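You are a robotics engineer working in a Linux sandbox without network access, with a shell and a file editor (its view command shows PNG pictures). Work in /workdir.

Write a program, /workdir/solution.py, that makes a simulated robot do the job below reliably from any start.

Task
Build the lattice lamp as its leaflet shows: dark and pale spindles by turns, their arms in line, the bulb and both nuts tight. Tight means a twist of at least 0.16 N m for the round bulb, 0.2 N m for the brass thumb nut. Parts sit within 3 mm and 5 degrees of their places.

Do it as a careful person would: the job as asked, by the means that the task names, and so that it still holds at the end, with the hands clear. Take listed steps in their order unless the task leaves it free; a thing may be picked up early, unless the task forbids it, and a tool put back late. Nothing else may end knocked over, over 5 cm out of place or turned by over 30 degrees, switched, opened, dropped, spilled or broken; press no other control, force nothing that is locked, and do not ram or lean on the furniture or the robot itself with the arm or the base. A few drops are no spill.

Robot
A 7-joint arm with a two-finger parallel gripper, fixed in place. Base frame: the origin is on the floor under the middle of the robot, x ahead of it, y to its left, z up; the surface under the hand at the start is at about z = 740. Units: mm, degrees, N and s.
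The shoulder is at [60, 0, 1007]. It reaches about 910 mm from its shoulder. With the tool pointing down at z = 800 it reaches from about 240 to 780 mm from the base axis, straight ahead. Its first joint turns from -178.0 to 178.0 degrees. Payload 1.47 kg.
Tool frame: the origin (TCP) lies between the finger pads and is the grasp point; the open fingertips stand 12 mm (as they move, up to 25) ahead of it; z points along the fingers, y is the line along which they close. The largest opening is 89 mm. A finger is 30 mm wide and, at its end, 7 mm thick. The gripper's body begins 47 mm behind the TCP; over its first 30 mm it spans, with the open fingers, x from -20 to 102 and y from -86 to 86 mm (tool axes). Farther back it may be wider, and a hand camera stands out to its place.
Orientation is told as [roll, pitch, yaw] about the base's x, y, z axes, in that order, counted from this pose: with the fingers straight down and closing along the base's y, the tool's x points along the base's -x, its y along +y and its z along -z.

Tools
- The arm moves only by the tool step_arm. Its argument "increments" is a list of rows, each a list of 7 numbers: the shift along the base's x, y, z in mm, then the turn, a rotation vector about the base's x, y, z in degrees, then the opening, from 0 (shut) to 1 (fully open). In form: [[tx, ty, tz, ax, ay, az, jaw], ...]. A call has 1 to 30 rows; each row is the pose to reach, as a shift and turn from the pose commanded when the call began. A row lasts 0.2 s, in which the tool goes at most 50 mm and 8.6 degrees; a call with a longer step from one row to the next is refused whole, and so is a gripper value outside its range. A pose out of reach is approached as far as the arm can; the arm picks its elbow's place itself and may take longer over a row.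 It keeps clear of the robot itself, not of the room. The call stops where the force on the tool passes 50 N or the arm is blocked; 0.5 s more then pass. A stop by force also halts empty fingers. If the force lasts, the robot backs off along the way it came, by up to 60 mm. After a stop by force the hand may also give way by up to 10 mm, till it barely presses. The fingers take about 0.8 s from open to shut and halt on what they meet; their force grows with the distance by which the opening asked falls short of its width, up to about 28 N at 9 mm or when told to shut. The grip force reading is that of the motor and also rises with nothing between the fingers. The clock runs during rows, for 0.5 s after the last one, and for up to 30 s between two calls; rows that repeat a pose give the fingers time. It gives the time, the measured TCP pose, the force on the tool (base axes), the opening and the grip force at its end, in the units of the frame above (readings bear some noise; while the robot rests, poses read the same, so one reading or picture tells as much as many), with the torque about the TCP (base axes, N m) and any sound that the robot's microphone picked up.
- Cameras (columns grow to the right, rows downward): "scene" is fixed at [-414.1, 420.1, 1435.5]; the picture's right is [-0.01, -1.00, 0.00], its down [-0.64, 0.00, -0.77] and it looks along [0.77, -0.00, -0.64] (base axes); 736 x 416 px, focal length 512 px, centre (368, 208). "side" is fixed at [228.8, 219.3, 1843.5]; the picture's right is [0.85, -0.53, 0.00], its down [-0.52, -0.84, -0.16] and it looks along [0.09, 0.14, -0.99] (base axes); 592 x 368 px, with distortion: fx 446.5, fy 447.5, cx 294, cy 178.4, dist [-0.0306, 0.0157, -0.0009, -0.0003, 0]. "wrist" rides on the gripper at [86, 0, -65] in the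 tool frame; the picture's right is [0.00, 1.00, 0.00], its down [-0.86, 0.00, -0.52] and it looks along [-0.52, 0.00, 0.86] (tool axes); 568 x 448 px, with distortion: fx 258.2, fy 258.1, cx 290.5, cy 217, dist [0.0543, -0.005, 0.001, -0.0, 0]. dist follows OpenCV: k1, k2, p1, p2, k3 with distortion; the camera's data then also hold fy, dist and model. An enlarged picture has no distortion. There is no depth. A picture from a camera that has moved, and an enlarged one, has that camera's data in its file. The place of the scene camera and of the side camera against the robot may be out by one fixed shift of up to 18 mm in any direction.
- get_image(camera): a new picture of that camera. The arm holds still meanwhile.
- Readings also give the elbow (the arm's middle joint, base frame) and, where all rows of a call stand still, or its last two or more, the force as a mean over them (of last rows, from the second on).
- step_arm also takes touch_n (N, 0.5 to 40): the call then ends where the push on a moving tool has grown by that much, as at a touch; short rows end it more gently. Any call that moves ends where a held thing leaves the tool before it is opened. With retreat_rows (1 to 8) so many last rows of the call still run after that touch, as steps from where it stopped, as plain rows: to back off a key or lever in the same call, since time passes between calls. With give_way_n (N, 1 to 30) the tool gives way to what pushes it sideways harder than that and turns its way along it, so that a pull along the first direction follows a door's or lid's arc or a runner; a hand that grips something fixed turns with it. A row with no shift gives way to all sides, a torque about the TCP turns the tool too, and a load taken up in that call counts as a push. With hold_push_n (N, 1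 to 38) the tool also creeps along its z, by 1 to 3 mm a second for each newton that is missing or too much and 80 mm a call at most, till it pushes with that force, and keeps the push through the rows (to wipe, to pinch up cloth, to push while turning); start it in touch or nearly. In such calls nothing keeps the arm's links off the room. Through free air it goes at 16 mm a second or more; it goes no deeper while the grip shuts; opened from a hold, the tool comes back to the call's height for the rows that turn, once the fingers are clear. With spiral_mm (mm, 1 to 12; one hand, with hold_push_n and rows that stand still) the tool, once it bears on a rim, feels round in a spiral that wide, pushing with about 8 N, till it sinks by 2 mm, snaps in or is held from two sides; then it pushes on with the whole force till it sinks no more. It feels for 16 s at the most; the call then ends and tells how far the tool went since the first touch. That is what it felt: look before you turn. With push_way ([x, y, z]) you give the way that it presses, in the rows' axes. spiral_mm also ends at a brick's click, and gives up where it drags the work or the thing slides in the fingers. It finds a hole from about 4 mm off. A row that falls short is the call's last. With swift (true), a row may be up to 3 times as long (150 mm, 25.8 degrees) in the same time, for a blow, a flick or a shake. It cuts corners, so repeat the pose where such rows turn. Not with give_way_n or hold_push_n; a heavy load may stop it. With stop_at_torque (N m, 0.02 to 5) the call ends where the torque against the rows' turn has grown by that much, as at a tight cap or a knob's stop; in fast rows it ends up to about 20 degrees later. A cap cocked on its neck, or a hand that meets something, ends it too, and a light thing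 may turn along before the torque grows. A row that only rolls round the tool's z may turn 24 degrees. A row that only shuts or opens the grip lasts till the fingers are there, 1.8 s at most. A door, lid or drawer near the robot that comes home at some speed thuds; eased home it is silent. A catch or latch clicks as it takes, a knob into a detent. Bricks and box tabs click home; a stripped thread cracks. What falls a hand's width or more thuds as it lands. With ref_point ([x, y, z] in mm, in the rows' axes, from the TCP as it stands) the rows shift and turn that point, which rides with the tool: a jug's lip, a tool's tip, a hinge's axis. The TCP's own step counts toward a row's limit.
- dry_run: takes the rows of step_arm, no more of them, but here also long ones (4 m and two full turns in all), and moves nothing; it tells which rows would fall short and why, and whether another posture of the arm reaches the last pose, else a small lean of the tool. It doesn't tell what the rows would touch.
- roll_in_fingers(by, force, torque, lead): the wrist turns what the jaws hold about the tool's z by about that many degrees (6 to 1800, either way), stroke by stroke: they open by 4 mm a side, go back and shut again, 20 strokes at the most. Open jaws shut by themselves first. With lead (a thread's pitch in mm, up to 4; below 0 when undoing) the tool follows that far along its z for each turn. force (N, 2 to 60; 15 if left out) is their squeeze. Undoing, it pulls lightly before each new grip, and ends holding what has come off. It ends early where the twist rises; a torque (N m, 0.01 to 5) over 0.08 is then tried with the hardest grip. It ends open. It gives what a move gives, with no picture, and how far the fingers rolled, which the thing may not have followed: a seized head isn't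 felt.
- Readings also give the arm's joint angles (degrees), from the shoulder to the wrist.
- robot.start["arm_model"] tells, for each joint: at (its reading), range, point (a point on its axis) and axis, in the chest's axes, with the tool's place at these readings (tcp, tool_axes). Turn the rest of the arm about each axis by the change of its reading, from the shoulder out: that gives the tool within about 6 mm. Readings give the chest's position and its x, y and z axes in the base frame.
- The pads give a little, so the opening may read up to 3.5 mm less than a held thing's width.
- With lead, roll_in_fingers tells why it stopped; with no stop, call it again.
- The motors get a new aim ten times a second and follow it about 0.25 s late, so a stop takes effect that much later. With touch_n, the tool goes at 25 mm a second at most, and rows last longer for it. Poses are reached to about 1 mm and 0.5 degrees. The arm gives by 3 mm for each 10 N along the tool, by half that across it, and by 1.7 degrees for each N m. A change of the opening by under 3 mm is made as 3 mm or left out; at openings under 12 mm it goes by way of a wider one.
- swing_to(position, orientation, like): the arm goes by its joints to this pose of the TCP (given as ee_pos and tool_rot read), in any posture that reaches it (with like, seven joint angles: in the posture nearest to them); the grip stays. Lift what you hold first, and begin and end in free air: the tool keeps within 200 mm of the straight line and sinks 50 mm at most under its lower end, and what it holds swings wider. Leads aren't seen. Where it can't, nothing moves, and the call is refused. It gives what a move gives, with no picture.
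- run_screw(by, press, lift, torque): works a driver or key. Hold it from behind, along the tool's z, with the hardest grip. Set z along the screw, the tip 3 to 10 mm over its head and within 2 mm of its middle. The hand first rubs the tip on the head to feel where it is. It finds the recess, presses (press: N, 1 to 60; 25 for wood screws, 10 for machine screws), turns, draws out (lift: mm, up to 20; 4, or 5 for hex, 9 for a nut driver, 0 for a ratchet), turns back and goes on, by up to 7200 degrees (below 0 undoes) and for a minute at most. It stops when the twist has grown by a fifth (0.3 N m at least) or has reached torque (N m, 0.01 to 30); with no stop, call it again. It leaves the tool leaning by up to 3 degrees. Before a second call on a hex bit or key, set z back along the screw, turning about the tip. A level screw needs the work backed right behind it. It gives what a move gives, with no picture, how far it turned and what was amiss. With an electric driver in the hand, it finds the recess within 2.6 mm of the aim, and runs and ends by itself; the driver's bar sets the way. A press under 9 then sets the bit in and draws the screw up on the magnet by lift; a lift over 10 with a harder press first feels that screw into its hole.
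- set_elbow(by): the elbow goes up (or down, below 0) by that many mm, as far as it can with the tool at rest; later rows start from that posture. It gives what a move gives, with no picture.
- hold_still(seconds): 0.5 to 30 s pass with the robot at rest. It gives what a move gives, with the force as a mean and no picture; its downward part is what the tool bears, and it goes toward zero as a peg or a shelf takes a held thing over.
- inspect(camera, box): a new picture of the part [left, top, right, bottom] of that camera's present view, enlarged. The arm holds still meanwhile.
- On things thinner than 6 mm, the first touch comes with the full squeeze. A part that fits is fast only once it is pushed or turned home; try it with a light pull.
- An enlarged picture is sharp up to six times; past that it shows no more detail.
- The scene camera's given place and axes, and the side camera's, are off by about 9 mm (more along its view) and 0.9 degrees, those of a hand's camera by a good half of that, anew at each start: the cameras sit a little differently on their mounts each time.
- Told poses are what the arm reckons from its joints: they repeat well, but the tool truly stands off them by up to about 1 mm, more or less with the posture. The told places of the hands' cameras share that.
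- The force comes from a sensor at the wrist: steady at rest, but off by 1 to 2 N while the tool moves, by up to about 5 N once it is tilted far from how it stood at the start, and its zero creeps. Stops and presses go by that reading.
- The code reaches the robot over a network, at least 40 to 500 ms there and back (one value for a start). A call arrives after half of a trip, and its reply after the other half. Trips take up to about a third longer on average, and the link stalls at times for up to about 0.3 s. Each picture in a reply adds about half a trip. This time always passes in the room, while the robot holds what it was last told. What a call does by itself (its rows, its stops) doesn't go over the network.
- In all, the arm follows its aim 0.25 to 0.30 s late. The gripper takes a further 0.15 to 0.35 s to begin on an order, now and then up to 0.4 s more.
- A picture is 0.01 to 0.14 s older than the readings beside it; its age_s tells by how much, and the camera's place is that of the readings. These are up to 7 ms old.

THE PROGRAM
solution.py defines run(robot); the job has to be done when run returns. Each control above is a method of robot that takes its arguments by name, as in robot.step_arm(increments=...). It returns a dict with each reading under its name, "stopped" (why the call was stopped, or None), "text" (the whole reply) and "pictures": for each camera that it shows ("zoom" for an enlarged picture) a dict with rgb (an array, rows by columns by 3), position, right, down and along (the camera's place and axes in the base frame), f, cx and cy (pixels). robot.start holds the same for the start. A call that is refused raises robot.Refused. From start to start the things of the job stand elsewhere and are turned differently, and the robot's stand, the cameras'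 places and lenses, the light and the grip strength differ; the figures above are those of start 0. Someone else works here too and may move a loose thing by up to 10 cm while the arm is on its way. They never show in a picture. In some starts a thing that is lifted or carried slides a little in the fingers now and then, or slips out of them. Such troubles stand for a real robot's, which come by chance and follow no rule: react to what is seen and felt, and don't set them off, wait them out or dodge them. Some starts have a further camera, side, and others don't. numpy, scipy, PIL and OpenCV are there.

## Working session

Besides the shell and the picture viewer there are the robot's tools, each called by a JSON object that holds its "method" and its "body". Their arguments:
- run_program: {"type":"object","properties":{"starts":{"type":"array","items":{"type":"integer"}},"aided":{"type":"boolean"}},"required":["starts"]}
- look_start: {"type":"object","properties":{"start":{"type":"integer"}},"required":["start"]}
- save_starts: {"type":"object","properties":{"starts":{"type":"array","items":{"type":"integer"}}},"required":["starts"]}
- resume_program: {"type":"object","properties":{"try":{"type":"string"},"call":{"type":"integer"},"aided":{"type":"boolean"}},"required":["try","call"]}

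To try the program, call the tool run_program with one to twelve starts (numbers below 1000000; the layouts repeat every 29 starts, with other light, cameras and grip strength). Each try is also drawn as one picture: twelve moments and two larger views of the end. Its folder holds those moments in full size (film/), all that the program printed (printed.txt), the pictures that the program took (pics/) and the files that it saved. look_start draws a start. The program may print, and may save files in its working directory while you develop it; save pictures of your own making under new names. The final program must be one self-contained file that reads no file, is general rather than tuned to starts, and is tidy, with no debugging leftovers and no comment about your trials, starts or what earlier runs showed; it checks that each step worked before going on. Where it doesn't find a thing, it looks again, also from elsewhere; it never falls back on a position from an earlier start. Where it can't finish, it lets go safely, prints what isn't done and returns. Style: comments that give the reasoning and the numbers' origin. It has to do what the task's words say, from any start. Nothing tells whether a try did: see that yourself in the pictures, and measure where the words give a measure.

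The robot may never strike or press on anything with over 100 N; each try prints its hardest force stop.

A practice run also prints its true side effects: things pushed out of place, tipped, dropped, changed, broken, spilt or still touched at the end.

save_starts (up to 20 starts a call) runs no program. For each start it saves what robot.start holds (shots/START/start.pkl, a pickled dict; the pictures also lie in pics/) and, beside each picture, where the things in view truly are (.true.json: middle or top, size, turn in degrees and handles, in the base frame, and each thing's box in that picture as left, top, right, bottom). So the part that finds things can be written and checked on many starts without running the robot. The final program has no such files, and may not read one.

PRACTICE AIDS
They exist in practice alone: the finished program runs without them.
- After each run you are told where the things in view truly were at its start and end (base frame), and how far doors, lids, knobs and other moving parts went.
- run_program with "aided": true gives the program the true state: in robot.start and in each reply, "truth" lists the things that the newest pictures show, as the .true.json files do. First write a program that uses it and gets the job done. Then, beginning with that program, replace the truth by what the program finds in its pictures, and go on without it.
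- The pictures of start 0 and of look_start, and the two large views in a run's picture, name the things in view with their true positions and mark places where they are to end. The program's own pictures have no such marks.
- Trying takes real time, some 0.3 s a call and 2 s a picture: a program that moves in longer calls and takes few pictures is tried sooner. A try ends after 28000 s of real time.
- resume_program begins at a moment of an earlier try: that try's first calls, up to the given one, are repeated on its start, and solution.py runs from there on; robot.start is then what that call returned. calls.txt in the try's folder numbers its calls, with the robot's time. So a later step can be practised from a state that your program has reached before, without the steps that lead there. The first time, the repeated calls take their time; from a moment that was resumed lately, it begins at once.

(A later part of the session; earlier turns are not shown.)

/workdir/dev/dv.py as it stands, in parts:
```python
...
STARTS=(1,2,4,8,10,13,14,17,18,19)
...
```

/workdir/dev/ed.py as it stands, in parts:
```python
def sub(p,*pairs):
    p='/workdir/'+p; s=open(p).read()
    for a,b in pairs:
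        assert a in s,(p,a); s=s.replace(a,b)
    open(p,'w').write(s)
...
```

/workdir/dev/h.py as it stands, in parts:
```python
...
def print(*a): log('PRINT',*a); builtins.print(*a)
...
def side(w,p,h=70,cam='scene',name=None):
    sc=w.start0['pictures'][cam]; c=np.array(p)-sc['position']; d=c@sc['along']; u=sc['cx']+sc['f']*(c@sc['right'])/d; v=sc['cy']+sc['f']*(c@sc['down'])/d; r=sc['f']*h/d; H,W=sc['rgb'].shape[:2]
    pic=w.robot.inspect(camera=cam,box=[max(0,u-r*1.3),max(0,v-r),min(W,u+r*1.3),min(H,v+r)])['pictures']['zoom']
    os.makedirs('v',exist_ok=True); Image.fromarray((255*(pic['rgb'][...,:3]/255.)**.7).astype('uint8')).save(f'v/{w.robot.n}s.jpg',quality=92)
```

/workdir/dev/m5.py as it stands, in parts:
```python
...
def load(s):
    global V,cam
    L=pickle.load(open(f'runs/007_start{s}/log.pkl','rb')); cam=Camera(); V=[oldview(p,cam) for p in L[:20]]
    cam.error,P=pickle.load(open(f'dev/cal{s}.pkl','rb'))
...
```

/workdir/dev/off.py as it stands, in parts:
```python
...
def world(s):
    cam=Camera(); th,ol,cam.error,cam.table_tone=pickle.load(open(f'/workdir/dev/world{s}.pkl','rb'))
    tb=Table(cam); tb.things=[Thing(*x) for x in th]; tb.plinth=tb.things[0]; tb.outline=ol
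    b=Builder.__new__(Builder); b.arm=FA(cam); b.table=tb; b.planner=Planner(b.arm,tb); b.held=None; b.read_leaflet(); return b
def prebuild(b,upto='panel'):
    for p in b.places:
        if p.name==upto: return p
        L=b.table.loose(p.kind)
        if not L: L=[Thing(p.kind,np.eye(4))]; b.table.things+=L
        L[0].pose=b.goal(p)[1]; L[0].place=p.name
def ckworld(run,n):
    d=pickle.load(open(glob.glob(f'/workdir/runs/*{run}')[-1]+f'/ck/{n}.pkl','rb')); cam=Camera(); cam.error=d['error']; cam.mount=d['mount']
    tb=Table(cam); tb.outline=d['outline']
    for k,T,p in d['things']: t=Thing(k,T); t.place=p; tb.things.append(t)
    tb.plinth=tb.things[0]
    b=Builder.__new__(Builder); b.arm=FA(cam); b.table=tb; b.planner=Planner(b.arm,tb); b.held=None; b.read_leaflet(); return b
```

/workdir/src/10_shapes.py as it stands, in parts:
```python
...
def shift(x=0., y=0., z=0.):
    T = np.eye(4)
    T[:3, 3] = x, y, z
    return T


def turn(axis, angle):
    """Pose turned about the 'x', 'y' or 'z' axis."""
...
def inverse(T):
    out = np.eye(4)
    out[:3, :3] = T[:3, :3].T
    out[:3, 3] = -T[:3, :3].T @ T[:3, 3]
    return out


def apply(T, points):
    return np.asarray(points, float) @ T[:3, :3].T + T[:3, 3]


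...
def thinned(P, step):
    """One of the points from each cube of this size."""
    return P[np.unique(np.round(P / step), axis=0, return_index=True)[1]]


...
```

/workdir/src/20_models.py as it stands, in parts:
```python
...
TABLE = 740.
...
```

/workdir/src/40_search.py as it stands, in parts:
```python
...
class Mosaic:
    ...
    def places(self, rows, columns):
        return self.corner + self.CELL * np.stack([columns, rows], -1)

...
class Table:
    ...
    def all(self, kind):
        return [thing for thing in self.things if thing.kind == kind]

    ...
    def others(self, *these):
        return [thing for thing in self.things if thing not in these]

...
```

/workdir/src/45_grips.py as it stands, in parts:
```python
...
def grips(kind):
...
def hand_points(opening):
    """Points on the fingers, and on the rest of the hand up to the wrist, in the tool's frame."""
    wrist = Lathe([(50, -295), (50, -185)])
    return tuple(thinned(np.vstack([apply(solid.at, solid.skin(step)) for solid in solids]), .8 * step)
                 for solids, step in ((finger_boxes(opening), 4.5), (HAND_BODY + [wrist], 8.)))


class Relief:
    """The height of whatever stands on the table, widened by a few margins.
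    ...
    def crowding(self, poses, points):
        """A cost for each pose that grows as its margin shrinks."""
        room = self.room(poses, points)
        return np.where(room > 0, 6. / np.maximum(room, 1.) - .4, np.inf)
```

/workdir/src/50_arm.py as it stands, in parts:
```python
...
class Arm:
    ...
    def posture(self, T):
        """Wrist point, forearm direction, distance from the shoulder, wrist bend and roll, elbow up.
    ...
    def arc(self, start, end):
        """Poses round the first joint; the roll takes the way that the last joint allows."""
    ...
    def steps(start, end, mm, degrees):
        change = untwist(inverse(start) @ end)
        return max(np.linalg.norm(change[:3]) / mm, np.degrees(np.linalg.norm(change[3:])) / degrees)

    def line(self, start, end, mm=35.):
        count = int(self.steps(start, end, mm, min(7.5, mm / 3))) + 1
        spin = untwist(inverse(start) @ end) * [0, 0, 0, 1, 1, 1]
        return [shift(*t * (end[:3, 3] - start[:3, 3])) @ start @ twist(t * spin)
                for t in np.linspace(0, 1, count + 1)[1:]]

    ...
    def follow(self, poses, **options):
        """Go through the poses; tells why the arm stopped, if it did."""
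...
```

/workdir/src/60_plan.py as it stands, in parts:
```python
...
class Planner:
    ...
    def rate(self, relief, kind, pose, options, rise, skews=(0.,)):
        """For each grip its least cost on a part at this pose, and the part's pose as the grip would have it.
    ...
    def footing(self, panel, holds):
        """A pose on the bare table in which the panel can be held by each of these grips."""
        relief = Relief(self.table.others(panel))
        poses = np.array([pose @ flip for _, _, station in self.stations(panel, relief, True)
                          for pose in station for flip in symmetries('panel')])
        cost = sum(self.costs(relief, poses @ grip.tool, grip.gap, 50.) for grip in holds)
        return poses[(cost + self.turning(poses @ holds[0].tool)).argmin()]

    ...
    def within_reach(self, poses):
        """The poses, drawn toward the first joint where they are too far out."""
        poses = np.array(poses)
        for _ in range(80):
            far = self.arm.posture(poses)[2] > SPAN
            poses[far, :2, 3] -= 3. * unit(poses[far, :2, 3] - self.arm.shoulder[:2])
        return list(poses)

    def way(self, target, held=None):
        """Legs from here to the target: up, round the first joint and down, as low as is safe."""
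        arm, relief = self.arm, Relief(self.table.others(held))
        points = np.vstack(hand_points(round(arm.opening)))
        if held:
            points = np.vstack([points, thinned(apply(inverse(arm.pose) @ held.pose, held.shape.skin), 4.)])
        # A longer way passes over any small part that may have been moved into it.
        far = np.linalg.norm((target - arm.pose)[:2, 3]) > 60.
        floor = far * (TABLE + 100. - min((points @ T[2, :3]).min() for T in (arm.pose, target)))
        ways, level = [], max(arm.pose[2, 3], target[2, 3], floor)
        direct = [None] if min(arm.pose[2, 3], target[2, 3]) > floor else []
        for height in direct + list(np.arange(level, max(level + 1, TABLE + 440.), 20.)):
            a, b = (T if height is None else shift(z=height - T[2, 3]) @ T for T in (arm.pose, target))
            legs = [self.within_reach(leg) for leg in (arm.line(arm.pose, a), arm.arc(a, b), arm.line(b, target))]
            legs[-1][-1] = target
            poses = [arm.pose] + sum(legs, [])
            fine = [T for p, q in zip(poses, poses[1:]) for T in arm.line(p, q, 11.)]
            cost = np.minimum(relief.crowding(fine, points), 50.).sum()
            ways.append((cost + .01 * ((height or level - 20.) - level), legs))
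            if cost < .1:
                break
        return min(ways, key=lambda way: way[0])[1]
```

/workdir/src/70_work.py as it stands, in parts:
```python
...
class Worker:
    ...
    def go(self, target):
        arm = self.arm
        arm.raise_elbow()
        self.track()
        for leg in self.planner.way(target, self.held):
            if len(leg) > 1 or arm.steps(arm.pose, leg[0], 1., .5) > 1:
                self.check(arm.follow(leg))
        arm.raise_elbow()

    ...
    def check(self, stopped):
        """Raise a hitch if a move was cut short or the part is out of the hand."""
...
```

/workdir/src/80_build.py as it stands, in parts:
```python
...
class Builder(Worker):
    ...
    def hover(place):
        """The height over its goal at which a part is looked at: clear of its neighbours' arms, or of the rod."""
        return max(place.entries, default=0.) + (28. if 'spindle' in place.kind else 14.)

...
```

```bash
cd /workdir && cat > dev/t25.py <<'E'
import sys,glob,pickle,re,numpy as np
run=sys.argv[1]; a,b=int(sys.argv[2]),int(sys.argv[3]); prev=None
for n in sorted(int(re.findall(r'\d+',f.split('/')[-1])[0]) for f in glob.glob(f'{run}/v/*.pkl')):
    if not a<=n<=b: continue
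    d=pickle.load(open(f'{run}/v/{n}.pkl','rb')); T=d['truth'] or []
    P=d['things'][0][1]; py=np.degrees(np.arctan2(P[1,0],P[0,0])); o={}
    for q in T:
        if 'spindle' in q['name']:
            c=(np.array(q['centre'])-P[:3,3])@P[:3,:3]
            if abs(c[1]+42.5)<4 and abs(c[0])<80 and min(abs(c[2]-73),abs(c[2]-155))<4:
                o[(int(c[2]>100),int(round(c[0]/36)))]=round((q['yaw']-py+90)%180-90)
    print(n,'STALE' if repr(T)==prev else '',len(T),sorted(o.items())); prev=repr(T)
E
python3 dev/t25.py runs/031_start11 500 660; grep -n '^  #5[6-9]\|^  #60' runs/031_start11/log.txt | cut -c1-200
```

```text
502  16 [((0, -2), 0), ((0, -1), 0), ((0, 0), 0), ((0, 1), 0), ((0, 2), 0), ((1, -2), 0), ((1, 1), 0), ((1, 2), 0)]
511  16 [((0, -2), 0), ((0, -1), 0), ((0, 0), 0), ((0, 1), 0), ((0, 2), 0), ((1, -2), 0), ((1, 0), 0), ((1, 1), 0), ((1, 2), 0)]
517 STALE 16 [((0, -2), 0), ((0, -1), 0), ((0, 0), 0), ((0, 1), 0), ((0, 2), 0), ((1, -2), 0), ((1, 0), 0), ((1, 1), 0), ((1, 2), 0)]
521 STALE 16 [((0, -2), 0), ((0, -1), 0), ((0, 0), 0), ((0, 1), 0), ((0, 2), 0), ((1, -2), 0), ((1, 0), 0), ((1, 1), 0), ((1, 2), 0)]
530  16 [((0, -2), 0), ((0, -1), 0), ((0, 0), 0), ((0, 1), 0), ((0, 2), 0), ((1, -2), 0), ((1, 0), 0), ((1, 1), 0), ((1, 2), 0)]
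539  16 [((0, -2), 0), ((0, -1), 0), ((0, 0), 0), ((0, 1), 0), ((0, 2), 0), ((1, -2), 0), ((1, -1), 0), ((1, 0), 0), ((1, 1), 0), ((1, 2), 0)]
544 STALE 16 [((0, -2), 0), ((0, -1), 0), ((0, 0), 0), ((0, 1), 0), ((0, 2), 0), ((1, -2), 0), ((1, -1), 0), ((1, 0), 0), ((1, 1), 0), ((1, 2), 0)]
547 STALE 16 [((0, -2), 0), ((0, -1), 0), ((0, 0), 0), ((0, 1), 0), ((0, 2), 0), ((1, -2), 0), ((1, -1), 0), ((1, 0), 0), ((1, 1), 0), ((1, 2), 0)]
551 STALE 16 [((0, -2), 0), ((0, -1), 0), ((0, 0), 0), ((0, 1), 0), ((0, 2), 0), ((1, -2), 0), ((1, -1), 0), ((1, 0), 0), ((1, 1), 0), ((1, 2), 0)]
556 STALE 16 [((0, -2), 0), ((0, -1), 0), ((0, 0), 0), ((0, 1), 0), ((0, 2), 0), ((1, -2), 0), ((1, -1), 0), ((1, 0), 0), ((1, 1), 0), ((1, 2), 0)]
560 STALE 16 [((0, -2), 0), ((0, -1), 0), ((0, 0), 0), ((0, 1), 0), ((0, 2), 0), ((1, -2), 0), ((1, -1), 0), ((1, 0), 0), ((1, 1), 0), ((1, 2), 0)]
568 STALE 16 [((0, -2), 0), ((0, -1), 0), ((0, 0), 0), ((0, 1), 0), ((0, 2), 0), ((1, -2), 0), ((1, -1), 0), ((1, 0), 0), ((1, 1), 0), ((1, 2), 0)]
579  16 [((0, -2), 0), ((0, -1), 0), ((0, 0), 0), ((0, 1), 0), ((0, 2), 0), ((1, -2), 0), ((1, -1), 0), ((1, 0), 0), ((1, 1), 0), ((1, 2), 0)]
584 STALE 16 [((0, -2), 0), ((0, -1), 0), ((0, 0), 0), ((0, 1), 0), ((0, 2), 0), ((1, -2), 0), ((1, -1), 0), ((1, 0), 0), ((1, 1), 0), ((1, 2), 0)]
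588 STALE 16 [((0, -2), 0), ((0, -1), 0), ((0, 0), 0), ((0, 1), 0), ((0, 2), 0), ((1, -2), 0), ((1, -1), 0), ((1, 0), 0), ((1, 1), 0), ((1, 2), 0)]
597 STALE 16 [((0, -2), 0), ((0, -1), 0), ((0, 0), 0), ((0, 1), 0), ((0, 2), 0), ((1, -2), 0), ((1, -1), 0), ((1, 0), 0), ((1, 1), 0), ((1, 2), 0)]
612  16 [((0, -2), 0), ((0, -1), 0), ((0, 0), 0), ((0, 1), 0), ((0, 2), 26), ((1, -2), 0), ((1, -1), 0), ((1, 0), 0), ((1, 1), -1), ((1, 2), 0)]
617 STALE 16 [((0, -2), 0), ((0, -1), 0), ((0, 0), 0), ((0, 1), 0), ((0, 2), 26), ((1, -2), 0), ((1, -1), 0), ((1, 0), 0), ((1, 1), -1), ((1, 2), 0)]
621 STALE 16 [((0, -2), 0), ((0, -1), 0), ((0, 0), 0), ((0, 1), 0), ((0, 2), 26), ((1, -2), 0), ((1, -1), 0), ((1, 0), 0), ((1, 1), -1), ((1, 2), 0)]
630 STALE 16 [((0, -2), 0), ((0, -1), 0), ((0, 0), 0), ((0, 1), 0), ((0, 2), 26), ((1, -2), 0), ((1, -1), 0), ((1, 0), 0), ((1, 1), -1), ((1, 2), 0)]
646  16 [((0, -2), 0), ((0, -1), -1), ((0, 0), 0), ((0, 1), -1), ((0, 2), 26), ((1, -2), 0), ((1, -1), 0), ((1, 0), -1), ((1, 1), -1), ((1, 2), -1)]
651 STALE 16 [((0, -2), 0), ((0, -1), -1), ((0, 0), 0), ((0, 1), -1), ((0, 2), 26), ((1, -2), 0), ((1, -1), 0), ((1, 0), -1), ((1, 1), -1), ((1, 2), -1)]
654 STALE 16 [((0, -2), 0), ((0, -1), -1), ((0, 0), 0), ((0, 1), -1), ((0, 2), 26), ((1, -2), 0), ((1, -1), 0), ((1, 0), -1), ((1, 1), -1), ((1, 2), -1)]
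659 STALE 16 [((0, -2), 0), ((0, -1), -1), ((0, 0), 0), ((0, 1), -1), ((0, 2), 26), ((1, -2), 0), ((1, -1), 0), ((1, 0), -1), ((1, 1), -1), ((1, 2), -1)]
22:  #58 3x[10.2,-112.8,0,-0,0,-11,1] -> [649.9,-3.6,1079.2] F[0.2,0.1,-0.2] T[-0.03,0.04,0] w88.9  
550:  #561 1x[0,0,0,0,0,0,0] -> [401.9,181.9,768.1] F[0.6,0.9,0.2] T[-0.09,0.17,0.01] w28.1  
551:  #563 5x[0,0,20,0,0,0,0]{'touch_n': 12.0} -> [401.4,181.9,787.5] F[0.6,1,-0.7] T[-0.15,0.08,-0.02] w28.1  
552:  #564 3x[0,0,30,0,0,0,0] -> [401.3,181.6,817.8] F[0.8,0.9,-0.8] T[-0.15,0.11,-0.02] w28.1  
554:  #565 5x[-0.4,-0.3,173.3,0,-0,-0,0] -> [400.8,181.9,991] F[0.9,0.9,-0.9] T[-0.14,0.12,-0.01] w28.1  
555:  #566 3x[52.7,75.7,0,-0.1,0.1,-12.2,0] -> [453.8,257.6,990.7] F[0.5,0.9,-0.7] T[-0.14,0.05,-0.03] w28.1  
558:  #569 1x[-0.3,-0.5,-0.2,0.2,-0.1,0,0] -> [452.6,256.1,990.4] F[0.6,0.9,-0.9] T[-0.16,0.08,-0.01] w28.1  
559:  #570 2x[0,0,-9.7,0,0,0,0]{'touch_n': 6.0} -> [453,256.5,980.5] F[0.6,1,-0.5] T[-0.15,0.08,-0.02] w28.1  
560:  #571 6x[0,0,-8.5,0,0,0,0]{'touch_n': 14.0} -> [453.7,256.7,972.8] F[3.5,1.8,0.6] T[-0.18,0,0.02] w28.1  
561:  #572 2x[0,0,-6.5,0,0,0,0]{'touch_n': 6.0} -> [453.6,256.6,966.4] F[3.1,1.5,0.5] T[-0.15,0,0.01] w28.1  
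562:  #573 6x[0,0,-8.5,0,0,0,0]{'touch_n': 14.0} -> [454,256.5,958.1] F[4.2,1.5,0.8] T[-0.12,-0.02,0.03] w28.1  
563:  #574 5x[0,0,-6.5,0,0,0,0]{'touch_n': 9.0} -> [453.8,256.5,953.9] F[2.3,0.4,5.4] T[-0.23,0.08,0.03] w28.1  
565:  #575 1x[0,0,0,0,0,0,0.4] -> [453.7,256.5,953.9] F[0.6,1.3,0.2] T[-0.22,0.07,-0.01] w37.4  
566:  #576 3x[0,0,15,0,0,0,0.4] -> [453.5,256.6,965.6] F[0.6,0.9,0.1] T[-0.14,0.07,-0.02] w37.4  
567:  #577 3x[0,0,35,0,0,0,0.4] -> [452.7,256.3,1000.8] F[0.8,1.1,0.1] T[-0.16,0.09,-0.02] w37.4  
571:  #580 1x[0,0,0,0,0,0,0.4] -> [452.8,256.4,1000.8] F[0.6,1.1,0.2] T[-0.17,0.08,-0.02] w37.4  
572:  #581 7x[118.9,-227.9,-0.2,-0,0,3.8,0.4] -> [571.9,28.7,1000.6] F[0.4,1.4,0.1] T[-0.22,0.04,-0.02] w37.4  
573:  #582 5x[0,-0,-173.4,0,0,-0,0.4] -> [571.8,28.5,827.6] F[0.6,0.6,0.1] T[-0.1,0.07,-0.02] w37.4  
576:  #585 1x[0.2,0.4,-10.5,0.1,-0,0,0.4] -> [572,28.7,817] F[0.8,1.1,0.1] T[-0.18,0.1,-0.02] w37.4  
577:  #586 11x[0,0,-50,0,0,0,0.4]{'touch_n': 6.0} -> [572.1,29.1,766.2] F[0.9,0.7,0.2] T[-0.12,0.11,-0.01] w37.4 j[-4,26,7,118,-6,36,52] 
578:  #589 1x[0,0,0,0,0,0,0] -> [572.3,29,766.5] F[0.8,0.9,0.2] T[-0.14,0.09,-0.01] w25.7  
579:  #591 4x[0,0,20,0,0,0,0]{'touch_n': 12.0} -> [572.8,28.7,786.4] F[0.6,1,-0.6] T[-0.17,0.08,-0.03] w25.7  
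580:  #592 3x[0,0,30,0,0,0,0] -> [571.7,28.5,816.5] F[0.8,1,-0.7] T[-0.16,0.1,-0.02] w25.7  
582:  #593 6x[-0.5,-0.6,192.2,-0.1,0.1,-0,0] -> [571.4,28.3,1008.5] F[1,0.9,-0.7] T[-0.15,0.13,-0.03] w25.7  
583:  #594 10x[-185.9,306,0,0.1,-0.2,-3.8,0] -> [385.8,334.4,1009.2] F[0.7,1.1,-0.6] T[-0.16,0.09,-0.03] w25.7 j[18,-2,27,112,1,70,94] 
584:  #595 1x[0,0,-20,-0,-0,-0,0] -> [386,334.4,989.7] F[0.8,0.9,-0.4] T[-0.15,0.11,-0.03] w25.7  
587:  #598 1x[-0,0.6,0.4,0,0,-0.1,0] -> [386,335.2,989.6] F[0.7,1,-0.7] T[-0.16,0.09,-0.03] w25.7  
588:  #599 3x[0,0,-10.7,-0,0,-0,0]{'touch_n': 8.0} -> [386.6,335,979.5] F[0.8,1,-0.1] T[-0.16,0.1,-0.03] w25.7  
589:  #600 5x[0,0,-6,-0,-0,-0,0]{'touch_n': 9.0} -> [386.1,334.6,976.2] F[0.5,0.7,0.4] T[-0.18,0.14,-0.02] w25.7  stopped in row 4: TOUCH; the commanded pose now lies on the row's line,as far along as
591:  #601 roll_in_fingers{'by': 360,'force': 15,'torque': 0.27999999999999997,'lead': 1.25} -> [385.5,335.4,974.9] F[0.4,0.9,0] T[-0.15,0.02,-0.04] w39.4  
593:  #602 roll_in_fingers{'by': 360,'force': 15,'torque': 0.27999999999999997,'lead': 1.25} -> [386.2,334.8,973.5] F[0.9,1.2,0.2] T[-0.2,0.12,-0.03] w39.4  
595:  #603 roll_in_fingers{'by': 360,'force': 15,'torque': 0.27999999999999997,'lead': 1.25} -> [386.6,334.8,971.6] F[0.7,1.1,0.3] T[-0.18,0.08,-0.03] w39.4  
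597:  #604 roll_in_fingers{'by': 360,'force': 15,'torque': 0.27999999999999997,'lead': 1.25} -> [386.1,334.9,970.2] F[0.5,1.2,0.4] T[-0.19,0.05,-0.02] w39.4  
599:  #605 roll_in_fingers{'by': 360,'force': 15,'torque': 0.27999999999999997,'lead': 1.25} -> [386,334.7,968.1] F[0.6,1.2,0.1] T[-0.2,0.08,-0.02] w38.6  
601:  #606 roll_in_fingers{'by': 360,'force': 15,'torque': 0.27999999999999997,'lead': 1.25} -> [386.2,334.5,967.2] F[0.6,1.3,0.2] T[-0.22,0.07,-0.02] w39.4  
603:  #607 roll_in_fingers{'by': 360,'force': 15,'torque': 0.27999999999999997,'lead': 1.25} -> [385.8,335,967.1] F[0.6,1.1,-0.1] T[-0.19,0.07,-0.02] w39.4  the twist at the wrist rose to the torque a
605:  #608 1x[0,0,0,0,0,0,0.4] -> [385.9,335,967.1] F[0.4,1.2,-0.1] T[-0.2,0.04,-0.02] w36.3  
606:  #609 3x[0,0,15,0,0,0,0.4] -> [385.7,334.8,981.3] F[0.7,1,0.2] T[-0.17,0.09,-0.03] w36.3  
```

```bash
cd /workdir && cat dev/t12.py | head -40; ls dev/world*.pkl; grep -n '^  #70[0-9]\|^  #71[0-5]' runs/031_start9/log.txt | cut -c1-220
```

```text
exec(open('/workdir/dev/off.py').read())
for s in STARTS:
    b=world(s); pl=prebuild(b); t=b.table.all('panel')[0]; sh=b.arm.shoulder
    def pol(T): 
        v=T[:3,3]-sh; return f'r{np.hypot(*v[:2]):.0f} az{bearing(v):.0f} rel{(bearing(T[:3,0])-bearing(v)+90)%180-90:.0f}'
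    base,goal=b.goal(pl); relief=Relief(b.table.others(t)); G=grips('panel')
    take,_=b.planner.rate(relief,'panel',t.pose,G,50.); put,_=b.planner.rate(relief,'panel',goal@pl.before,G,b.hover(pl))
    k=np.argmin(take+put+[g.cost for g in G])
    print(s,'panel',pol(t.pose),f'lean {t.lean:.1f} z {t.pose[2,3]-740:.1f}','slot',pol(goal),'n',len(G),np.isfinite(take).sum(),np.isfinite(put).sum(),np.isfinite(take+put).sum(),'best',G[k].tool[:3,3].round(),G[k].tilt,f'{take[k]:.1f} {put[k]:.1f}')
dev/world1.pkl
dev/world10.pkl
dev/world13.pkl
dev/world14.pkl
dev/world17.pkl
dev/world18.pkl
dev/world19.pkl
dev/world2.pkl
dev/world4.pkl
dev/world8.pkl
691:  #700 4x[0,0,-6,0,0,0,0]{'touch_n': 9.0} -> [412.5,313.2,889.3] F[0.1,0.5,1.9] T[-0.1,0.01,-0.04] w2.9  
693:  #701 1x[0,0,0,0,0,0,0.1] -> [412,313.4,887.9] F[0,1.1,0.3] T[-0.11,-0.03,-0.06] w6.1  
694:  #702 8x[4.8,-4.8,8.9,21.1,21.1,0,0.1] -> [417.2,308.3,896.3] F[-0.2,0.8,0.1] T[-0.12,-0.04,-0.01] w6.1  
695:  #703 4x[-21.2,21.2,5,0,0,0,0.1] -> [395.7,329.5,901.5] F[0,0.7,0.2] T[-0.1,-0.02,-0.01] w6.1  
696:  #705 1x[0,0,0,0,0,0,0] -> [396,329.2,901.3] F[-0.1,0.7,0.2] T[-0.11,-0.03,-0.02] w2.9  
697:  #707 4x[0,0,30,0,0,0,0] -> [395.9,329.1,931.5] F[-0.1,0.9,-0.3] T[-0.12,-0.02,-0.02] w2.9  
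698:  #708 7x[0,-0.2,230,0.1,-0,0.1,0] -> [395.2,329.1,1161.8] F[0,1.1,-0.1] T[-0.14,0.01,-0.01] w2.9  
699:  #709 4x[47.5,86.3,0,-2.3,2,4.7,0] -> [443.2,414.8,1161.5] F[-0.2,0.8,-0.1] T[-0.1,-0.01,-0.01] w2.9  
700:  #710 6x[32.5,35.3,-207.3,-0,0,-0,0] -> [471.7,452.4,1109.3] F[-0.4,0.6,0.9] T[-0.06,-0.02,0] w2.9  stopped in row 5: the force on the tool passed its limit at 56 N (the readings are from after the stop); the comman
702:  #711 1x[0,0,0,0,0,0,0] -> [472.4,452.9,1109.2] F[-0.2,0.9,-0.2] T[-0.11,-0.02,-0.02] w2.9  
703:  #712 2x[-15.5,-17.2,39.9,0.2,-0.1,0,0] -> [456.6,435.2,1149.3] F[-0.1,0.9,0.1] T[-0.12,0,-0.02] w2.9  
704:  #713 4x[-95.3,-71.1,0,0.6,0.3,-4.8,0] -> [361.4,364.7,1149.3] F[-0.1,0.8,-0.2] T[-0.09,-0.01,-0.02] w2.9  
705:  #714 7x[0,0,-222.9,0,0,-0,0] -> [361.4,365.4,926.2] F[0,1,0] T[-0.12,0.02,-0.01] w2.9  
706:  #715 1x[0,0,-0.1,0,0,0,0] -> [361.5,365.5,926.8] F[0,0.9,-0.2] T[-0.11,0.01,0] w2.9  
```

```bash
cd /workdir && cat src/40_search.py
```

```text
# ---------------------------------------------------------------------------
# Finding things: colours that agree across many pictures give guesses, edges decide.
# ---------------------------------------------------------------------------
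class Mosaic:
    """The pictures' colours, projected onto level planes and averaged."""
    CELL = 3.

    def __init__(self, views, middle, reach):
        self.views = [(view, view.unhidden()) for view in views]
        self.corner = np.asarray(middle[:2]) - reach
        self.count = int(2 * reach / self.CELL)
        self.layers = {}

    def places(self, rows, columns):
        return self.corner + self.CELL * np.stack([columns, rows], -1)

    def cells_in(self, corners):
        cells = ((np.asarray(corners)[:, :2] - self.corner) / self.CELL).astype(np.int32)
        return cv2.fillConvexPoly(np.zeros((self.count,) * 2, np.uint8), cv2.convexHull(cells), 1) > 0

    def layer(self, colour, height):
        """The chance of the colour in each cell at this height over the table."""
        height = 6 * round(height / 6)
        if (colour, height) not in self.layers:
            total = np.zeros((self.count, self.count, 2), np.float32)
            for view, mask in self.views:
                back = inverse(view.pose)
                plane = np.c_[self.CELL * back[:3, :2], apply(back, [*self.corner, TABLE + height])]
                lens = np.array([[view.f, 0, view.middle[0]], [0, view.f, view.middle[1]], [0, 0, 1]])
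                # Slanting rays count less, and those near the horizon not at all.
                ys, xs = np.ogrid[:mask.shape[0], :mask.shape[1]]
                x, y = np.float32((xs - view.middle[0]) / view.f), np.float32((ys - view.middle[1]) / view.f)
                down = -view.pose[2, :3].astype(np.float32)
                weight = mask * np.maximum((down[0] * x + down[1] * y + down[2]) / np.sqrt(1 + x * x + y * y) - .35, 0)
                total += cv2.warpPerspective(np.dstack([view.colour(colour) * weight, weight]), lens @ plane,
                                             total.shape[:2], flags=cv2.INTER_LINEAR | cv2.WARP_INVERSE_MAP)
            self.layers[colour, height] = np.pad(total[..., 0] / (total[..., 1] + .05), 90)
        return self.layers[colour, height]

    def mean(self, colour, P):
        """For each cell, the colour's mean over points given from that cell of the table."""
        total = np.zeros((self.count, self.count), np.float32)
        for x, y, z in P:
            row, column = 90 + round(y / self.CELL), 90 + round(x / self.CELL)
            total += self.layer(colour, z)[row:row + self.count, column:column + self.count]
        return total / len(P)

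    def guesses(self, kind, attitudes, allowed):
        """The likeliest poses: the thing's colours are there, and its main colour is not beside it."""
        main = SHAPES[kind].solids[0].colour
        best, which = np.zeros(allowed.shape, np.float32), np.zeros(allowed.shape, int)
        for k, attitude in enumerate(attitudes):
            inside, beside = probes(SHAPES[kind], attitude)
            score = sum((1. if colour == main else .4) * self.mean(colour, P) for colour, P in inside.items())
            score -= .8 * self.mean(main, beside)
            which[score > best] = k
            best = np.maximum(best, score)
        best *= allowed
        apart = 2 * int(SHAPES[kind].radius / 12) + 5
        peaks = np.argwhere((best == ndimage.maximum_filter(best, apart)) & (best > min(.3, .6 * best.max())))
        peaks = sorted(map(tuple, peaks), key=lambda cell: -best[cell])
        return [(shift(*self.places(*cell), TABLE) @ attitudes[which[cell]], best[cell]) for cell in peaks]


def probes(shape, pose):
    """Points well inside each material of a shape, and points level with the main one's beside it."""
    step = np.clip(shape.radius / 6, 6., 30.)
    inside = {}
    for solid in shape.solids:
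        core = np.maximum(solid.half - 3., 0.) * ([0, 0, 1] if isinstance(solid, Lathe) else 1)
        P = np.stack(np.meshgrid(*[spaced(-h, h, step) for h in core]), -1).reshape(-1, 3)
        if isinstance(solid, Box) and solid.half[2] < 12:
            P[:, 2] = solid.half[2]
        inside.setdefault(solid.colour, []).append(apply(pose @ solid.at, P))
    main = shape.solids[0]
    start, ways = inside[main.colour][0], circle(1., 0., 1.)[0]
    walk = start[:, None, None] + ways[:, None] * np.arange(4., 36., 3.)[:, None]
    sides = ConvexHull(apply(pose @ main.at, main.skin(step))[:, :2]).equations
    out = (walk[..., :2] @ sides[:, :2].T + sides[:, 2]).max(axis=-1) > 4.5
    beside = np.take_along_axis(walk, out.argmax(axis=2)[..., None, None], 2)[out.any(axis=2)][:, 0]
    return {colour: thinned(np.vstack(P), step) for colour, P in inside.items()}, thinned(beside, 1.5 * step)


def resting(kind):
    """Ways in which a thing may rest; each is a list of poses about its centre's place on the table."""
    def lying(lean, height, turns=360):
        return [shift(z=height) @ turn('z', yaw) @ turn('y', lean) @ shift(*-SHAPES[kind].centre) @ roll
                for yaw in range(0, turns, 15)]

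    roll = turn('z', 90) if 'spindle' in kind else np.eye(4)        # a lying spindle has its arms level
    if 'spindle' in kind:
        return [[shift(z=5)], lying(90, 9, 180) + lying(72, 20) + lying(90, 29, 180)]
    if kind == 'post':
        return [[shift(z=5)], lying(90, 12, 180) + lying(74, 20) + lying(60, 26) + lying(90, 31, 180)]
    if kind == 'bulb':
        return [[shift(z=HOLDER_FLOOR)], lying(70, 18)]
    if kind == 'nut':
        return [[np.eye(4)]]
    return [[turn('z', yaw) @ shift(*-SHAPES[kind].centre[:2])
             for yaw in range(0, 360 if kind in ('plinth', 'leaflet') else 180, 4)]]


def laid_flat(thing):
    """For a thing that lies about flat on the table, the pose in which it lies quite flat."""
    lean, height, leeway = (70.4, 17.9, 12.) if thing.kind == 'bulb' else (90., thing.shape.solids[0].half[0], 6.)
    rise = TABLE + height - thing.centre[2]
    if abs(thing.lean - lean) < leeway and abs(rise) < leeway * 2 / 3:
        return moved(thing, np.r_[0, 0, rise, unit(np.cross(UP, thing.pose[:3, 2])) * np.radians(lean - thing.lean)])
    return None


def nearest_views(views, thing, count=7):
    """The pictures that show most of the thing, and from nearest."""
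    marks = apply(thing.pose, thing.shape.skin[::max(1, len(thing.shape.skin) // 20)])
    worth = [view.clear(marks, ()).mean() * view.f / np.linalg.norm(view.pose[:3, 3] - thing.centre) for view in views]
    return [views[k] for k in np.argsort(worth)[::-1][:count] if worth[k] > 0]


def overlap(a, b):
    """Whether two things reach into each other, further than a tenon into its hole."""
    if np.linalg.norm(a.centre - b.centre) > a.shape.radius + b.shape.radius:
        return False
    return any((q.shape.distance(apply(inverse(q.pose) @ p.pose, p.shape.skin)) < 0).mean() > .2
               for p, q in ((a, b), (b, a)))


LEVEL = doubt([8, 8, .3, .1, .1, 6])        # for a thing that rests on something level
FREE = doubt([6, 6, 4, 12, 12, 12])
THERE = .39     # from several sides, a thing shows over half of its edges and an empty place under 0.3


class Table:
    """What is known of the things on the table."""

    def __init__(self, camera):
        self.camera = camera
        self.things = []
        self.plinth = None
        self.outline = None
        self.rejected = []      # what the last search took for a missing thing, but could not bear out
        self.refuted = []       # what a close look showed not to be there

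    def all(self, kind):
        return [thing for thing in self.things if thing.kind == kind]

    def loose(self, kind):
        return [thing for thing in self.all(kind) if not thing.place]

    def missing(self, kind):
        return KIT[kind] - len(self.all(kind))

    def others(self, *these):
        return [thing for thing in self.things if thing not in these]

    def landmarks(self, *but):
        """The things whose edges are plain and whose poses are well known."""
        return [thing for thing in self.others(*but) if thing.kind not in ('panel', 'stand', 'holder', 'leaflet')]

    def over_plinth(self, point, margin=0.):
        return (np.abs(apply(inverse(self.plinth.pose), point)[:2]) < self.plinth.shape.solids[0].half[:2] + margin).all()

    def hints(self, kinds):
        """A few spots, well apart, where a missing thing of these kinds may be."""
        spots = []
        for thing in self.rejected:
            if thing.kind in kinds and self.missing(thing.kind) and not any(overlap(thing, other) for other in self.things):
                spots += [thing.centre] * all(np.linalg.norm(thing.centre - spot) > 80. for spot in spots)
        return spots[:3]

    def find_plinth(self, views, middle):
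        """The plinth is the largest dark thing; seen from several sides it also shows how the camera sits."""
        self.camera.balance(views)
        mosaic = Mosaic(views, middle, 700.)
        tried = []
        for pose, _ in mosaic.guesses('plinth', resting('plinth')[0], np.ones((mosaic.count,) * 2))[:3]:
            for flip in (0, 180):
                self.camera.error, plinth = np.eye(4), Thing('plinth', pose @ turn('z', flip))
                near = nearest_views(views, plinth, 14)
                self.camera.calibrate([(plinth, near, (), doubt([20, 20, .5, .05, .05, 6]))],
                                      np.repeat([14, 10, 7, 5, 3, 2, 1], 3))
                tried.append((match(plinth, near, ())[0], self.camera.error, plinth))
            if max(trial[0] for trial in tried) > .6:
                break
        score, self.camera.error, plinth = max(tried, key=lambda trial: trial[0], default=(0, np.eye(4), None))
        self.plinth = plinth if score > .45 else None
        return score

    def calibrate(self, views, finger_views):
        """The fingers fix where the camera sits, things far apart on the table fix where it points."""
        sightings = [(thing, nearest_views(views, thing, 14), self.others(thing), doubt([20, 20, .5, .05, .05, 6]))
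                     for thing in self.things if thing.kind in ('plinth', 'middle rail', 'top rail', 'rack')]
        self.camera.calibrate(sightings + finger_sightings(finger_views), (2, 2, 1.5, 1.5, 1, 1, .7, .5, .4, .3))

    def on_top(self, points):
        """How far inside the table's edge the points are."""
        return np.array([cv2.pointPolygonTest(self.outline, (float(x), float(y)), True) for x, y in points[:, :2]])

    def seat(self, thing):
        """Put an upright thing down on what is under it, or into the hole there."""
        height = 0.
        for base in self.things:
            x, y, _ = apply(inverse(base.pose), thing.pose[:3, 3])
            half = base.shape.solids[0].half
            if base.kind in ('rack', 'pegs', 'holder', 'plinth') and abs(x) < half[0] and abs(y) < half[1]:
                height = 2 * half[2]
                if base.kind == 'rack' and 'spindle' in thing.kind:
                    height -= TENON
        height = {'panel': STAND_FLOOR, 'bulb': HOLDER_FLOOR}.get(thing.kind, height)      # these stand in a groove or hole only
        thing.pose = shift(*thing.pose[:2, 3], TABLE + height) @ turn('z', bearing(thing.pose[:3, 0]))

    def settle(self, thing, views, reach, leans=()):
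        """Fit a thing whose place is known to within the reach; tells how well its edges then agree."""
        others, views = self.others(thing), nearest_views(views, thing)
        upright = thing.lean < 20
        turns = (0,) if upright else (-10, 0, 10)
        if upright and 'spindle' in thing.kind:
            turns = range(0, 180, 15)
        elif thing.shape.radius > 100 and reach > 10:
            turns = range(-12, 13, 3)
        if upright:
            self.seat(thing)
        poses = [moved(thing, np.radians([0, 0, 0, 0, 0, yaw])) for yaw in turns]
        poses += [shift(*thing.centre[:2], TABLE) @ pose for pose in leans
                  if abs(unit(pose[:2, 2]) @ unit(thing.pose[:2, 2])) > .95]
        best_of(thing, poses, grid(reach, max(1.5, reach / 7)), views, others, max(1.2, reach / 7))
        if upright:
            self.seat(thing)
        slacks = (6, 4) * (reach > 10) + (3, 2, 1.5, 1, .7, .5)
        fit(thing, views, others, LEVEL if upright and thing.kind != 'panel' else FREE, slacks)
        if laid_flat(thing) is not None:
            thing.pose = laid_flat(thing)
            fit(thing, views, others, LEVEL, (1.5, 1., .7, .5))
        return match(thing, views, others)[0]

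    def find_arms(self, spindle, views):
        """Turn a standing spindle so that most of its edges are borne out: its arms then add to them."""
        others = self.others(spindle)
        trials = [Thing(spindle.kind, spindle.pose @ turn('z', yaw)) for yaw in range(0, 180, 10)]
        spindle.pose = max(trials, key=lambda trial: evidence(trial, views, others)).pose
        fit(spindle, views, others, LEVEL, (1., .7, .5, .4, .3))

    def find_lean(self, panel, views):
        """A groove lets the panel lean by 3.5 degrees either way, and a fit may take one face's edges for the other's."""
        others, foot = self.others(panel), shift(*panel.pose[:3, 3]) @ turn('z', bearing(panel.pose[:3, 0]))
        trials = [Thing('panel', foot @ turn('x', lean)) for lean in (-3.5, -1.7, 0., 1.7, 3.5)]
        for trial in trials:
            fit(trial, views, others, FREE, (2., 1.5, 1., .7, .4, .3))
        panel.pose = max(trials, key=lambda trial: match(trial, views, others)[0]).pose

    def find_edge(self, mosaic):
        """The table is the rectangle round the larger patches of its colour."""
        top = ndimage.binary_opening(mosaic.layer('table', 0)[90:-90, 90:-90] > .7, iterations=4)
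        labels = ndimage.label(top)[0]
        areas = np.bincount(labels[top])
        cells = np.argwhere(np.isin(labels, np.flatnonzero(areas > .1 * areas.max())))
        self.outline = cv2.boxPoints(cv2.minAreaRect(mosaic.places(*cells.T).astype(np.float32)))

    def credible(self, thing, edges, score, close):
        """Real things score over 0.05 from afar and show half of their edges from close by."""
        if not self.missing(thing.kind) or any(overlap(thing, other) for other in self.things):
            return False
        doubted = any(other.kind == thing.kind and overlap(thing, other) for other in self.refuted)
        return score > .05 and (edges > .5 if close else not doubted)

    def recognise(self, views, middle, reach):
        """Look within the reach of a point for whatever of the kit is not known."""
        mosaic = Mosaic(views, middle, reach)
        if self.outline is None:
            self.find_edge(mosaic)
        self.rejected = []
        for kinds in (('leaflet', 'top rail', 'middle rail', 'rack', 'pegs'), ('panel', 'holder'),
                      ('bulb', 'nut', 'post', 'dark spindle', 'pale spindle')):
            trials = [trial for kind in kinds if self.missing(kind) for trial in self.trials(kind, mosaic, views)]
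            for score, edges, thing in sorted(trials, key=lambda trial: -trial[0]):
                if self.credible(thing, edges, score, reach < 300.):
                    if 'spindle' in thing.kind and thing.lean < 20:
                        self.find_arms(thing, nearest_views(views, thing))
                    self.things.append(thing)
                else:
                    self.rejected.append(thing)
        # What the panel and the bulb stand in is largely hidden by them.
        for kind, base, turns in (('panel', 'stand', [0]), ('bulb', 'holder', range(0, 180, 6))):
            for thing in self.all(kind):
                known = [other for other in self.all(base) if np.linalg.norm((other.pose - thing.pose)[:2, 3]) < 15.]
                if thing.lean < 20 and not known and not self.over_plinth(thing.centre):
                    under = Thing(base, shift(*thing.pose[:2, 3], TABLE) @ turn('z', bearing(thing.pose[:3, 0])))
                    best_of(under, [under.pose @ turn('z', yaw) for yaw in turns], np.zeros((1, 3)),
                            nearest_views(views, under), self.things, 2.)
                    self.things = self.others(*self.all(base)) + [under]

    def trials(self, kind, mosaic, views):
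        """Things of this kind where its colours are, each with a score from its colours and edges."""
        allowed = ndimage.binary_dilation(mosaic.cells_in(self.outline), iterations=3)
        allowed &= np.linalg.norm(mosaic.places(*np.indices(allowed.shape)), axis=-1) < 1020.      # the arm's reach
        for leaflet in self.all('leaflet'):     # its drawings would pass for parts, its corners for the bulb
            rim = 35 * (kind == 'bulb')
            allowed &= ~mosaic.cells_in(apply(leaflet.pose, [[x, y, 0] for x in (-210 - rim, 210 + rim) for y in (-rim, 400)]))
        for attitudes in resting(kind):
            guesses = ((Thing(kind, pose), colour) for pose, colour in mosaic.guesses(kind, attitudes, allowed))
            free = (guess for guess in guesses if not any(overlap(guess[0], other) for other in self.things))
            for thing, colour in itertools.islice(free, 2 * KIT[kind] + 2):
                reach = {'leaflet': 36., 'panel': 28.}.get(kind, 6.)
                edges = self.settle(thing, views, reach, attitudes if thing.lean > 20 else ())
                yield edges * edges * colour, edges, thing

    def review(self, views, middle, reach):
        """Forget the loose things that are gone from their places, and look for all that is missing."""
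        gone = []
        for thing in self.others(self.plinth):
            if not thing.place and thing.kind in KIT and np.linalg.norm((thing.centre - middle)[:2]) < reach:
                share, count = match(thing, nearest_views(views, thing), self.others(thing))
                gone += [thing] * bool(count > 60 and share < THERE)
        self.things = self.others(*gone)
        self.recognise(views, middle, reach + 100.)
        for thing in gone:      # what is only in the way is safer kept than forgotten
            self.things += [thing] * (thing.kind not in PARTS and self.missing(thing.kind) > 0)

    def follow_plinth(self, views):
        """Fit the plinth anew, and look for it in its surroundings if it has been moved."""
        plinth, near = self.plinth, nearest_views(views, self.plinth, 10)
        if self.refit(plinth, near, LEVEL, (4, 3, 2, 1, .7, .5))[0] > .45:
            return
        mosaic = Mosaic(views, plinth.centre, 300.)
        for pose, _ in mosaic.guesses('plinth', resting('plinth')[0], np.ones((mosaic.count,) * 2))[:2]:
            found = Thing('plinth', pose @ turn('z', 180. * (pose[:3, 0] @ plinth.pose[:3, 0] < 0)))
            fit(found, near, (), doubt([20, 20, .3, .1, .1, 6]), np.repeat([14, 10, 7, 5, 3, 2, 1], 2))
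            if match(found, near, ())[0] > match(plinth, near, ())[0] + .1:
                self.move(plinth, found.pose)

    def move(self, base, pose):
        """What is built on the plinth goes with it."""
        change = pose @ inverse(base.pose)
        for thing in self.things:
            if thing is base or base is self.plinth and thing.place:
                thing.pose = change @ thing.pose

    def refit(self, base, views, stiffness, slacks=(2., 1.2, .7, .4, .3)):
        """Fit the plinth or a thing that carries others; tells how well its edges then agree."""
        seen, others = Thing(base.kind, base.pose), self.others(base)
        fit(seen, views, others, stiffness, slacks)
        self.move(base, seen.pose)
        return match(base, views, others)
```

```bash
cd /workdir && cat dev/ed.py && cat > /tmp/e.py <<'E'
exec(open('dev/ed.py').read())
s=open('src/60_plan.py').read()
s=s[:s.index('    def way(self, target, held=None):')]+'''    def way(self, target, held=None):
        """Legs from here to the target, each with whether it is clear: up, round the first joint and down, as low as is safe.

        Where the arm can't reach high enough for that, the way ends with a level stretch from one side."""
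        arm, relief = self.arm, Relief(self.table.others(held))
        points = np.vstack(hand_points(round(arm.opening)))
        if held:
            points = np.vstack([points, thinned(apply(inverse(arm.pose) @ held.pose, held.shape.skin), 4.)])
        # A longer way passes over any small part that may have been moved into it.
        far = np.linalg.norm((target - arm.pose)[:2, 3]) > 60.
        floor = far * (TABLE + 100. - min((points @ T[2, :3]).min() for T in (arm.pose, target)))
        level = max(arm.pose[2, 3], target[2, 3], floor)
        heights = list(np.arange(level, max(level + 1, TABLE + 440.), 20.))

        def by(height, side=None):
            a, b = (T if height is None else shift(z=height - T[2, 3]) @ T for T in (arm.pose, target))
            across = [arm.arc(a, b)] if side is None else [arm.arc(a, shift(*side) @ b), arm.line(shift(*side) @ b, b)]
            legs = [self.within_reach(leg) for leg in (arm.line(arm.pose, a), *across, arm.line(b, target))]
            legs[-1][-1] = target
            starts = [arm.pose] + [leg[-1] for leg in legs]
            costs = [relief.crowding([T for p, q in zip([start] + leg, leg) for T in arm.line(p, q, 11.)], points)
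                     for start, leg in zip(starts, legs)]
            return (np.minimum(np.concatenate(costs), 50.).sum() + .01 * ((height or level - 20.) - level),
                    [(leg, np.isfinite(cost).all()) for leg, cost in zip(legs, costs)])

        ways = []
        for height in [None] * bool(min(arm.pose[2, 3], target[2, 3]) > floor) + heights:
            ways.append(by(height))
            if ways[-1][0] < .1 + .01 * ((height or level - 20.) - level):
                break
        if not any(all(clear for _, clear in legs) for _, legs in ways):
            ways += [by(height, 220. * (target @ turn('z', angle))[:3, 0] * [1, 1, 0])
                     for height in heights[::2] for angle in range(0, 360, 45)]
        return min(ways, key=lambda way: way[0])[1]
'''
open('src/60_plan.py','w').write(s)
sub('src/70_work.py',('''        for leg in self.planner.way(target, self.held):
            if len(leg) > 1 or arm.steps(arm.pose, leg[0], 1., .5) > 1:
                self.check(arm.follow(leg))
''','''        for leg, clear in self.planner.way(target, self.held):
            if len(leg) > 1 or arm.steps(arm.pose, leg[0], 1., .5) > 1:
                self.check(arm.follow(leg) if clear else arm.follow(leg, touch_n=8.))
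'''))
E
python3 /tmp/e.py
cat > dev/t26.py <<'E'
# the way of the held panel from the table to the slot
exec(open('/workdir/dev/off.py').read())
import time
def test(b,tag):
    pl=b.places[-1]; t=b.table.all('panel')[0]; g=grips('panel')[0]; base,goal=b.goal(pl)
    goal=b.planner.rate(Relief(b.table.others(t)),'panel',goal@pl.before,[g],30.)[1][0]
    for other in (grips('panel')[5],g):
        pose=b.planner.footing(t,(other,g)); keep=t.pose; t.pose=shift(z=30)@pose; b.arm.pose=t.pose@g.tool; b.arm.opening=3.
        b.arm.joints[6]=b.arm.posture(b.arm.pose)[4]
        t0=time.time(); legs=b.planner.way(shift(z=b.hover(pl))@goal@g.tool,t); t.pose=keep
        print(tag,f'{time.time()-t0:.1f}s',[(l[-1][:3,3].round().tolist(),bool(c)) for l,c in legs])
test(ckworld('031_start9',667),9)
for s in STARTS:
    b=world(s); prebuild(b); test(b,s)
E
python3 dev/t26.py
```

```text
def sub(p,*pairs):
    p='/workdir/'+p; s=open(p).read()
    for a,b in pairs:
        assert a in s,(p,a); s=s.replace(a,b)
    open(p,'w').write(s)
def cut(p,a,b,new):
    p='/workdir/'+p; s=open(p).read(); i=s.index(a); j=s.index(b,i) if b else len(s); open(p,'w').write(s[:i]+new+s[j:])
9 0.8s [([410.0, 341.0, 1162.0], True), ([443.0, 416.0, 1162.0], True), ([476.0, 451.0, 955.0], True)]
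9 0.8s [([410.0, 341.0, 1162.0], True), ([443.0, 416.0, 1162.0], True), ([476.0, 451.0, 955.0], True)]
1 0.8s [([305.0, 420.0, 1062.0], True), ([489.0, 366.0, 1062.0], True), ([489.0, 366.0, 957.0], True)]
1 0.8s [([305.0, 455.0, 1062.0], True), ([489.0, 366.0, 1062.0], True), ([489.0, 366.0, 957.0], True)]
2 0.8s [([669.0, 154.0, 1042.0], True), ([566.0, -60.0, 1042.0], True), ([566.0, -60.0, 956.0], True)]
2 0.8s [([669.0, 154.0, 1042.0], True), ([566.0, -60.0, 1042.0], True), ([566.0, -60.0, 956.0], True)]
4 0.8s [([626.0, 307.0, 1062.0], True), ([456.0, 240.0, 1062.0], True), ([456.0, 240.0, 956.0], True)]
4 0.8s [([626.0, 307.0, 1062.0], True), ([456.0, 240.0, 1062.0], True), ([456.0, 240.0, 956.0], True)]
8 0.8s [([416.0, 552.0, 1042.0], True), ([482.0, 252.0, 1042.0], True), ([482.0, 252.0, 956.0], True)]
8 0.8s [([411.0, 541.0, 1062.0], True), ([482.0, 252.0, 1062.0], True), ([482.0, 252.0, 956.0], True)]
10 0.8s [([620.0, 175.0, 1062.0], True), ([614.0, 326.0, 1062.0], True), ([630.0, 335.0, 957.0], True)]
10 0.8s [([410.0, 385.0, 1162.0], True), ([557.0, 292.0, 1162.0], True), ([630.0, 335.0, 957.0], True)]
13 0.8s [([578.0, 291.0, 1142.0], True), ([381.0, 410.0, 1142.0], True), ([381.0, 410.0, 956.0], True)]
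13 0.8s [([578.0, 291.0, 1142.0], True), ([381.0, 410.0, 1142.0], True), ([381.0, 410.0, 956.0], True)]
14 0.8s [([130.0, 621.0, 1042.0], True), ([517.0, 325.0, 1042.0], True), ([517.0, 325.0, 956.0], True)]
14 0.8s [([130.0, 621.0, 1042.0], True), ([517.0, 325.0, 1042.0], True), ([517.0, 325.0, 956.0], True)]
17 0.8s [([95.0, 656.0, 1002.0], True), ([488.0, 387.0, 1002.0], True), ([488.0, 387.0, 957.0], True)]
17 0.8s [([95.0, 656.0, 1002.0], True), ([488.0, 387.0, 1002.0], True), ([488.0, 387.0, 957.0], True)]
18 0.8s [([620.0, -105.0, 1142.0], True), ([497.0, -26.0, 1142.0], True), ([497.0, -26.0, 956.0], True)]
18 0.8s [([620.0, -105.0, 1142.0], True), ([497.0, -26.0, 1142.0], True), ([497.0, -26.0, 956.0], True)]
19 0.9s [([92.0, 596.0, 1142.0], True), ([575.0, 259.0, 1142.0], True), ([575.0, 259.0, 956.0], True)]
19 0.9s [([92.0, 596.0, 1142.0], True), ([575.0, 259.0, 1142.0], True), ([575.0, 259.0, 956.0], True)]
```

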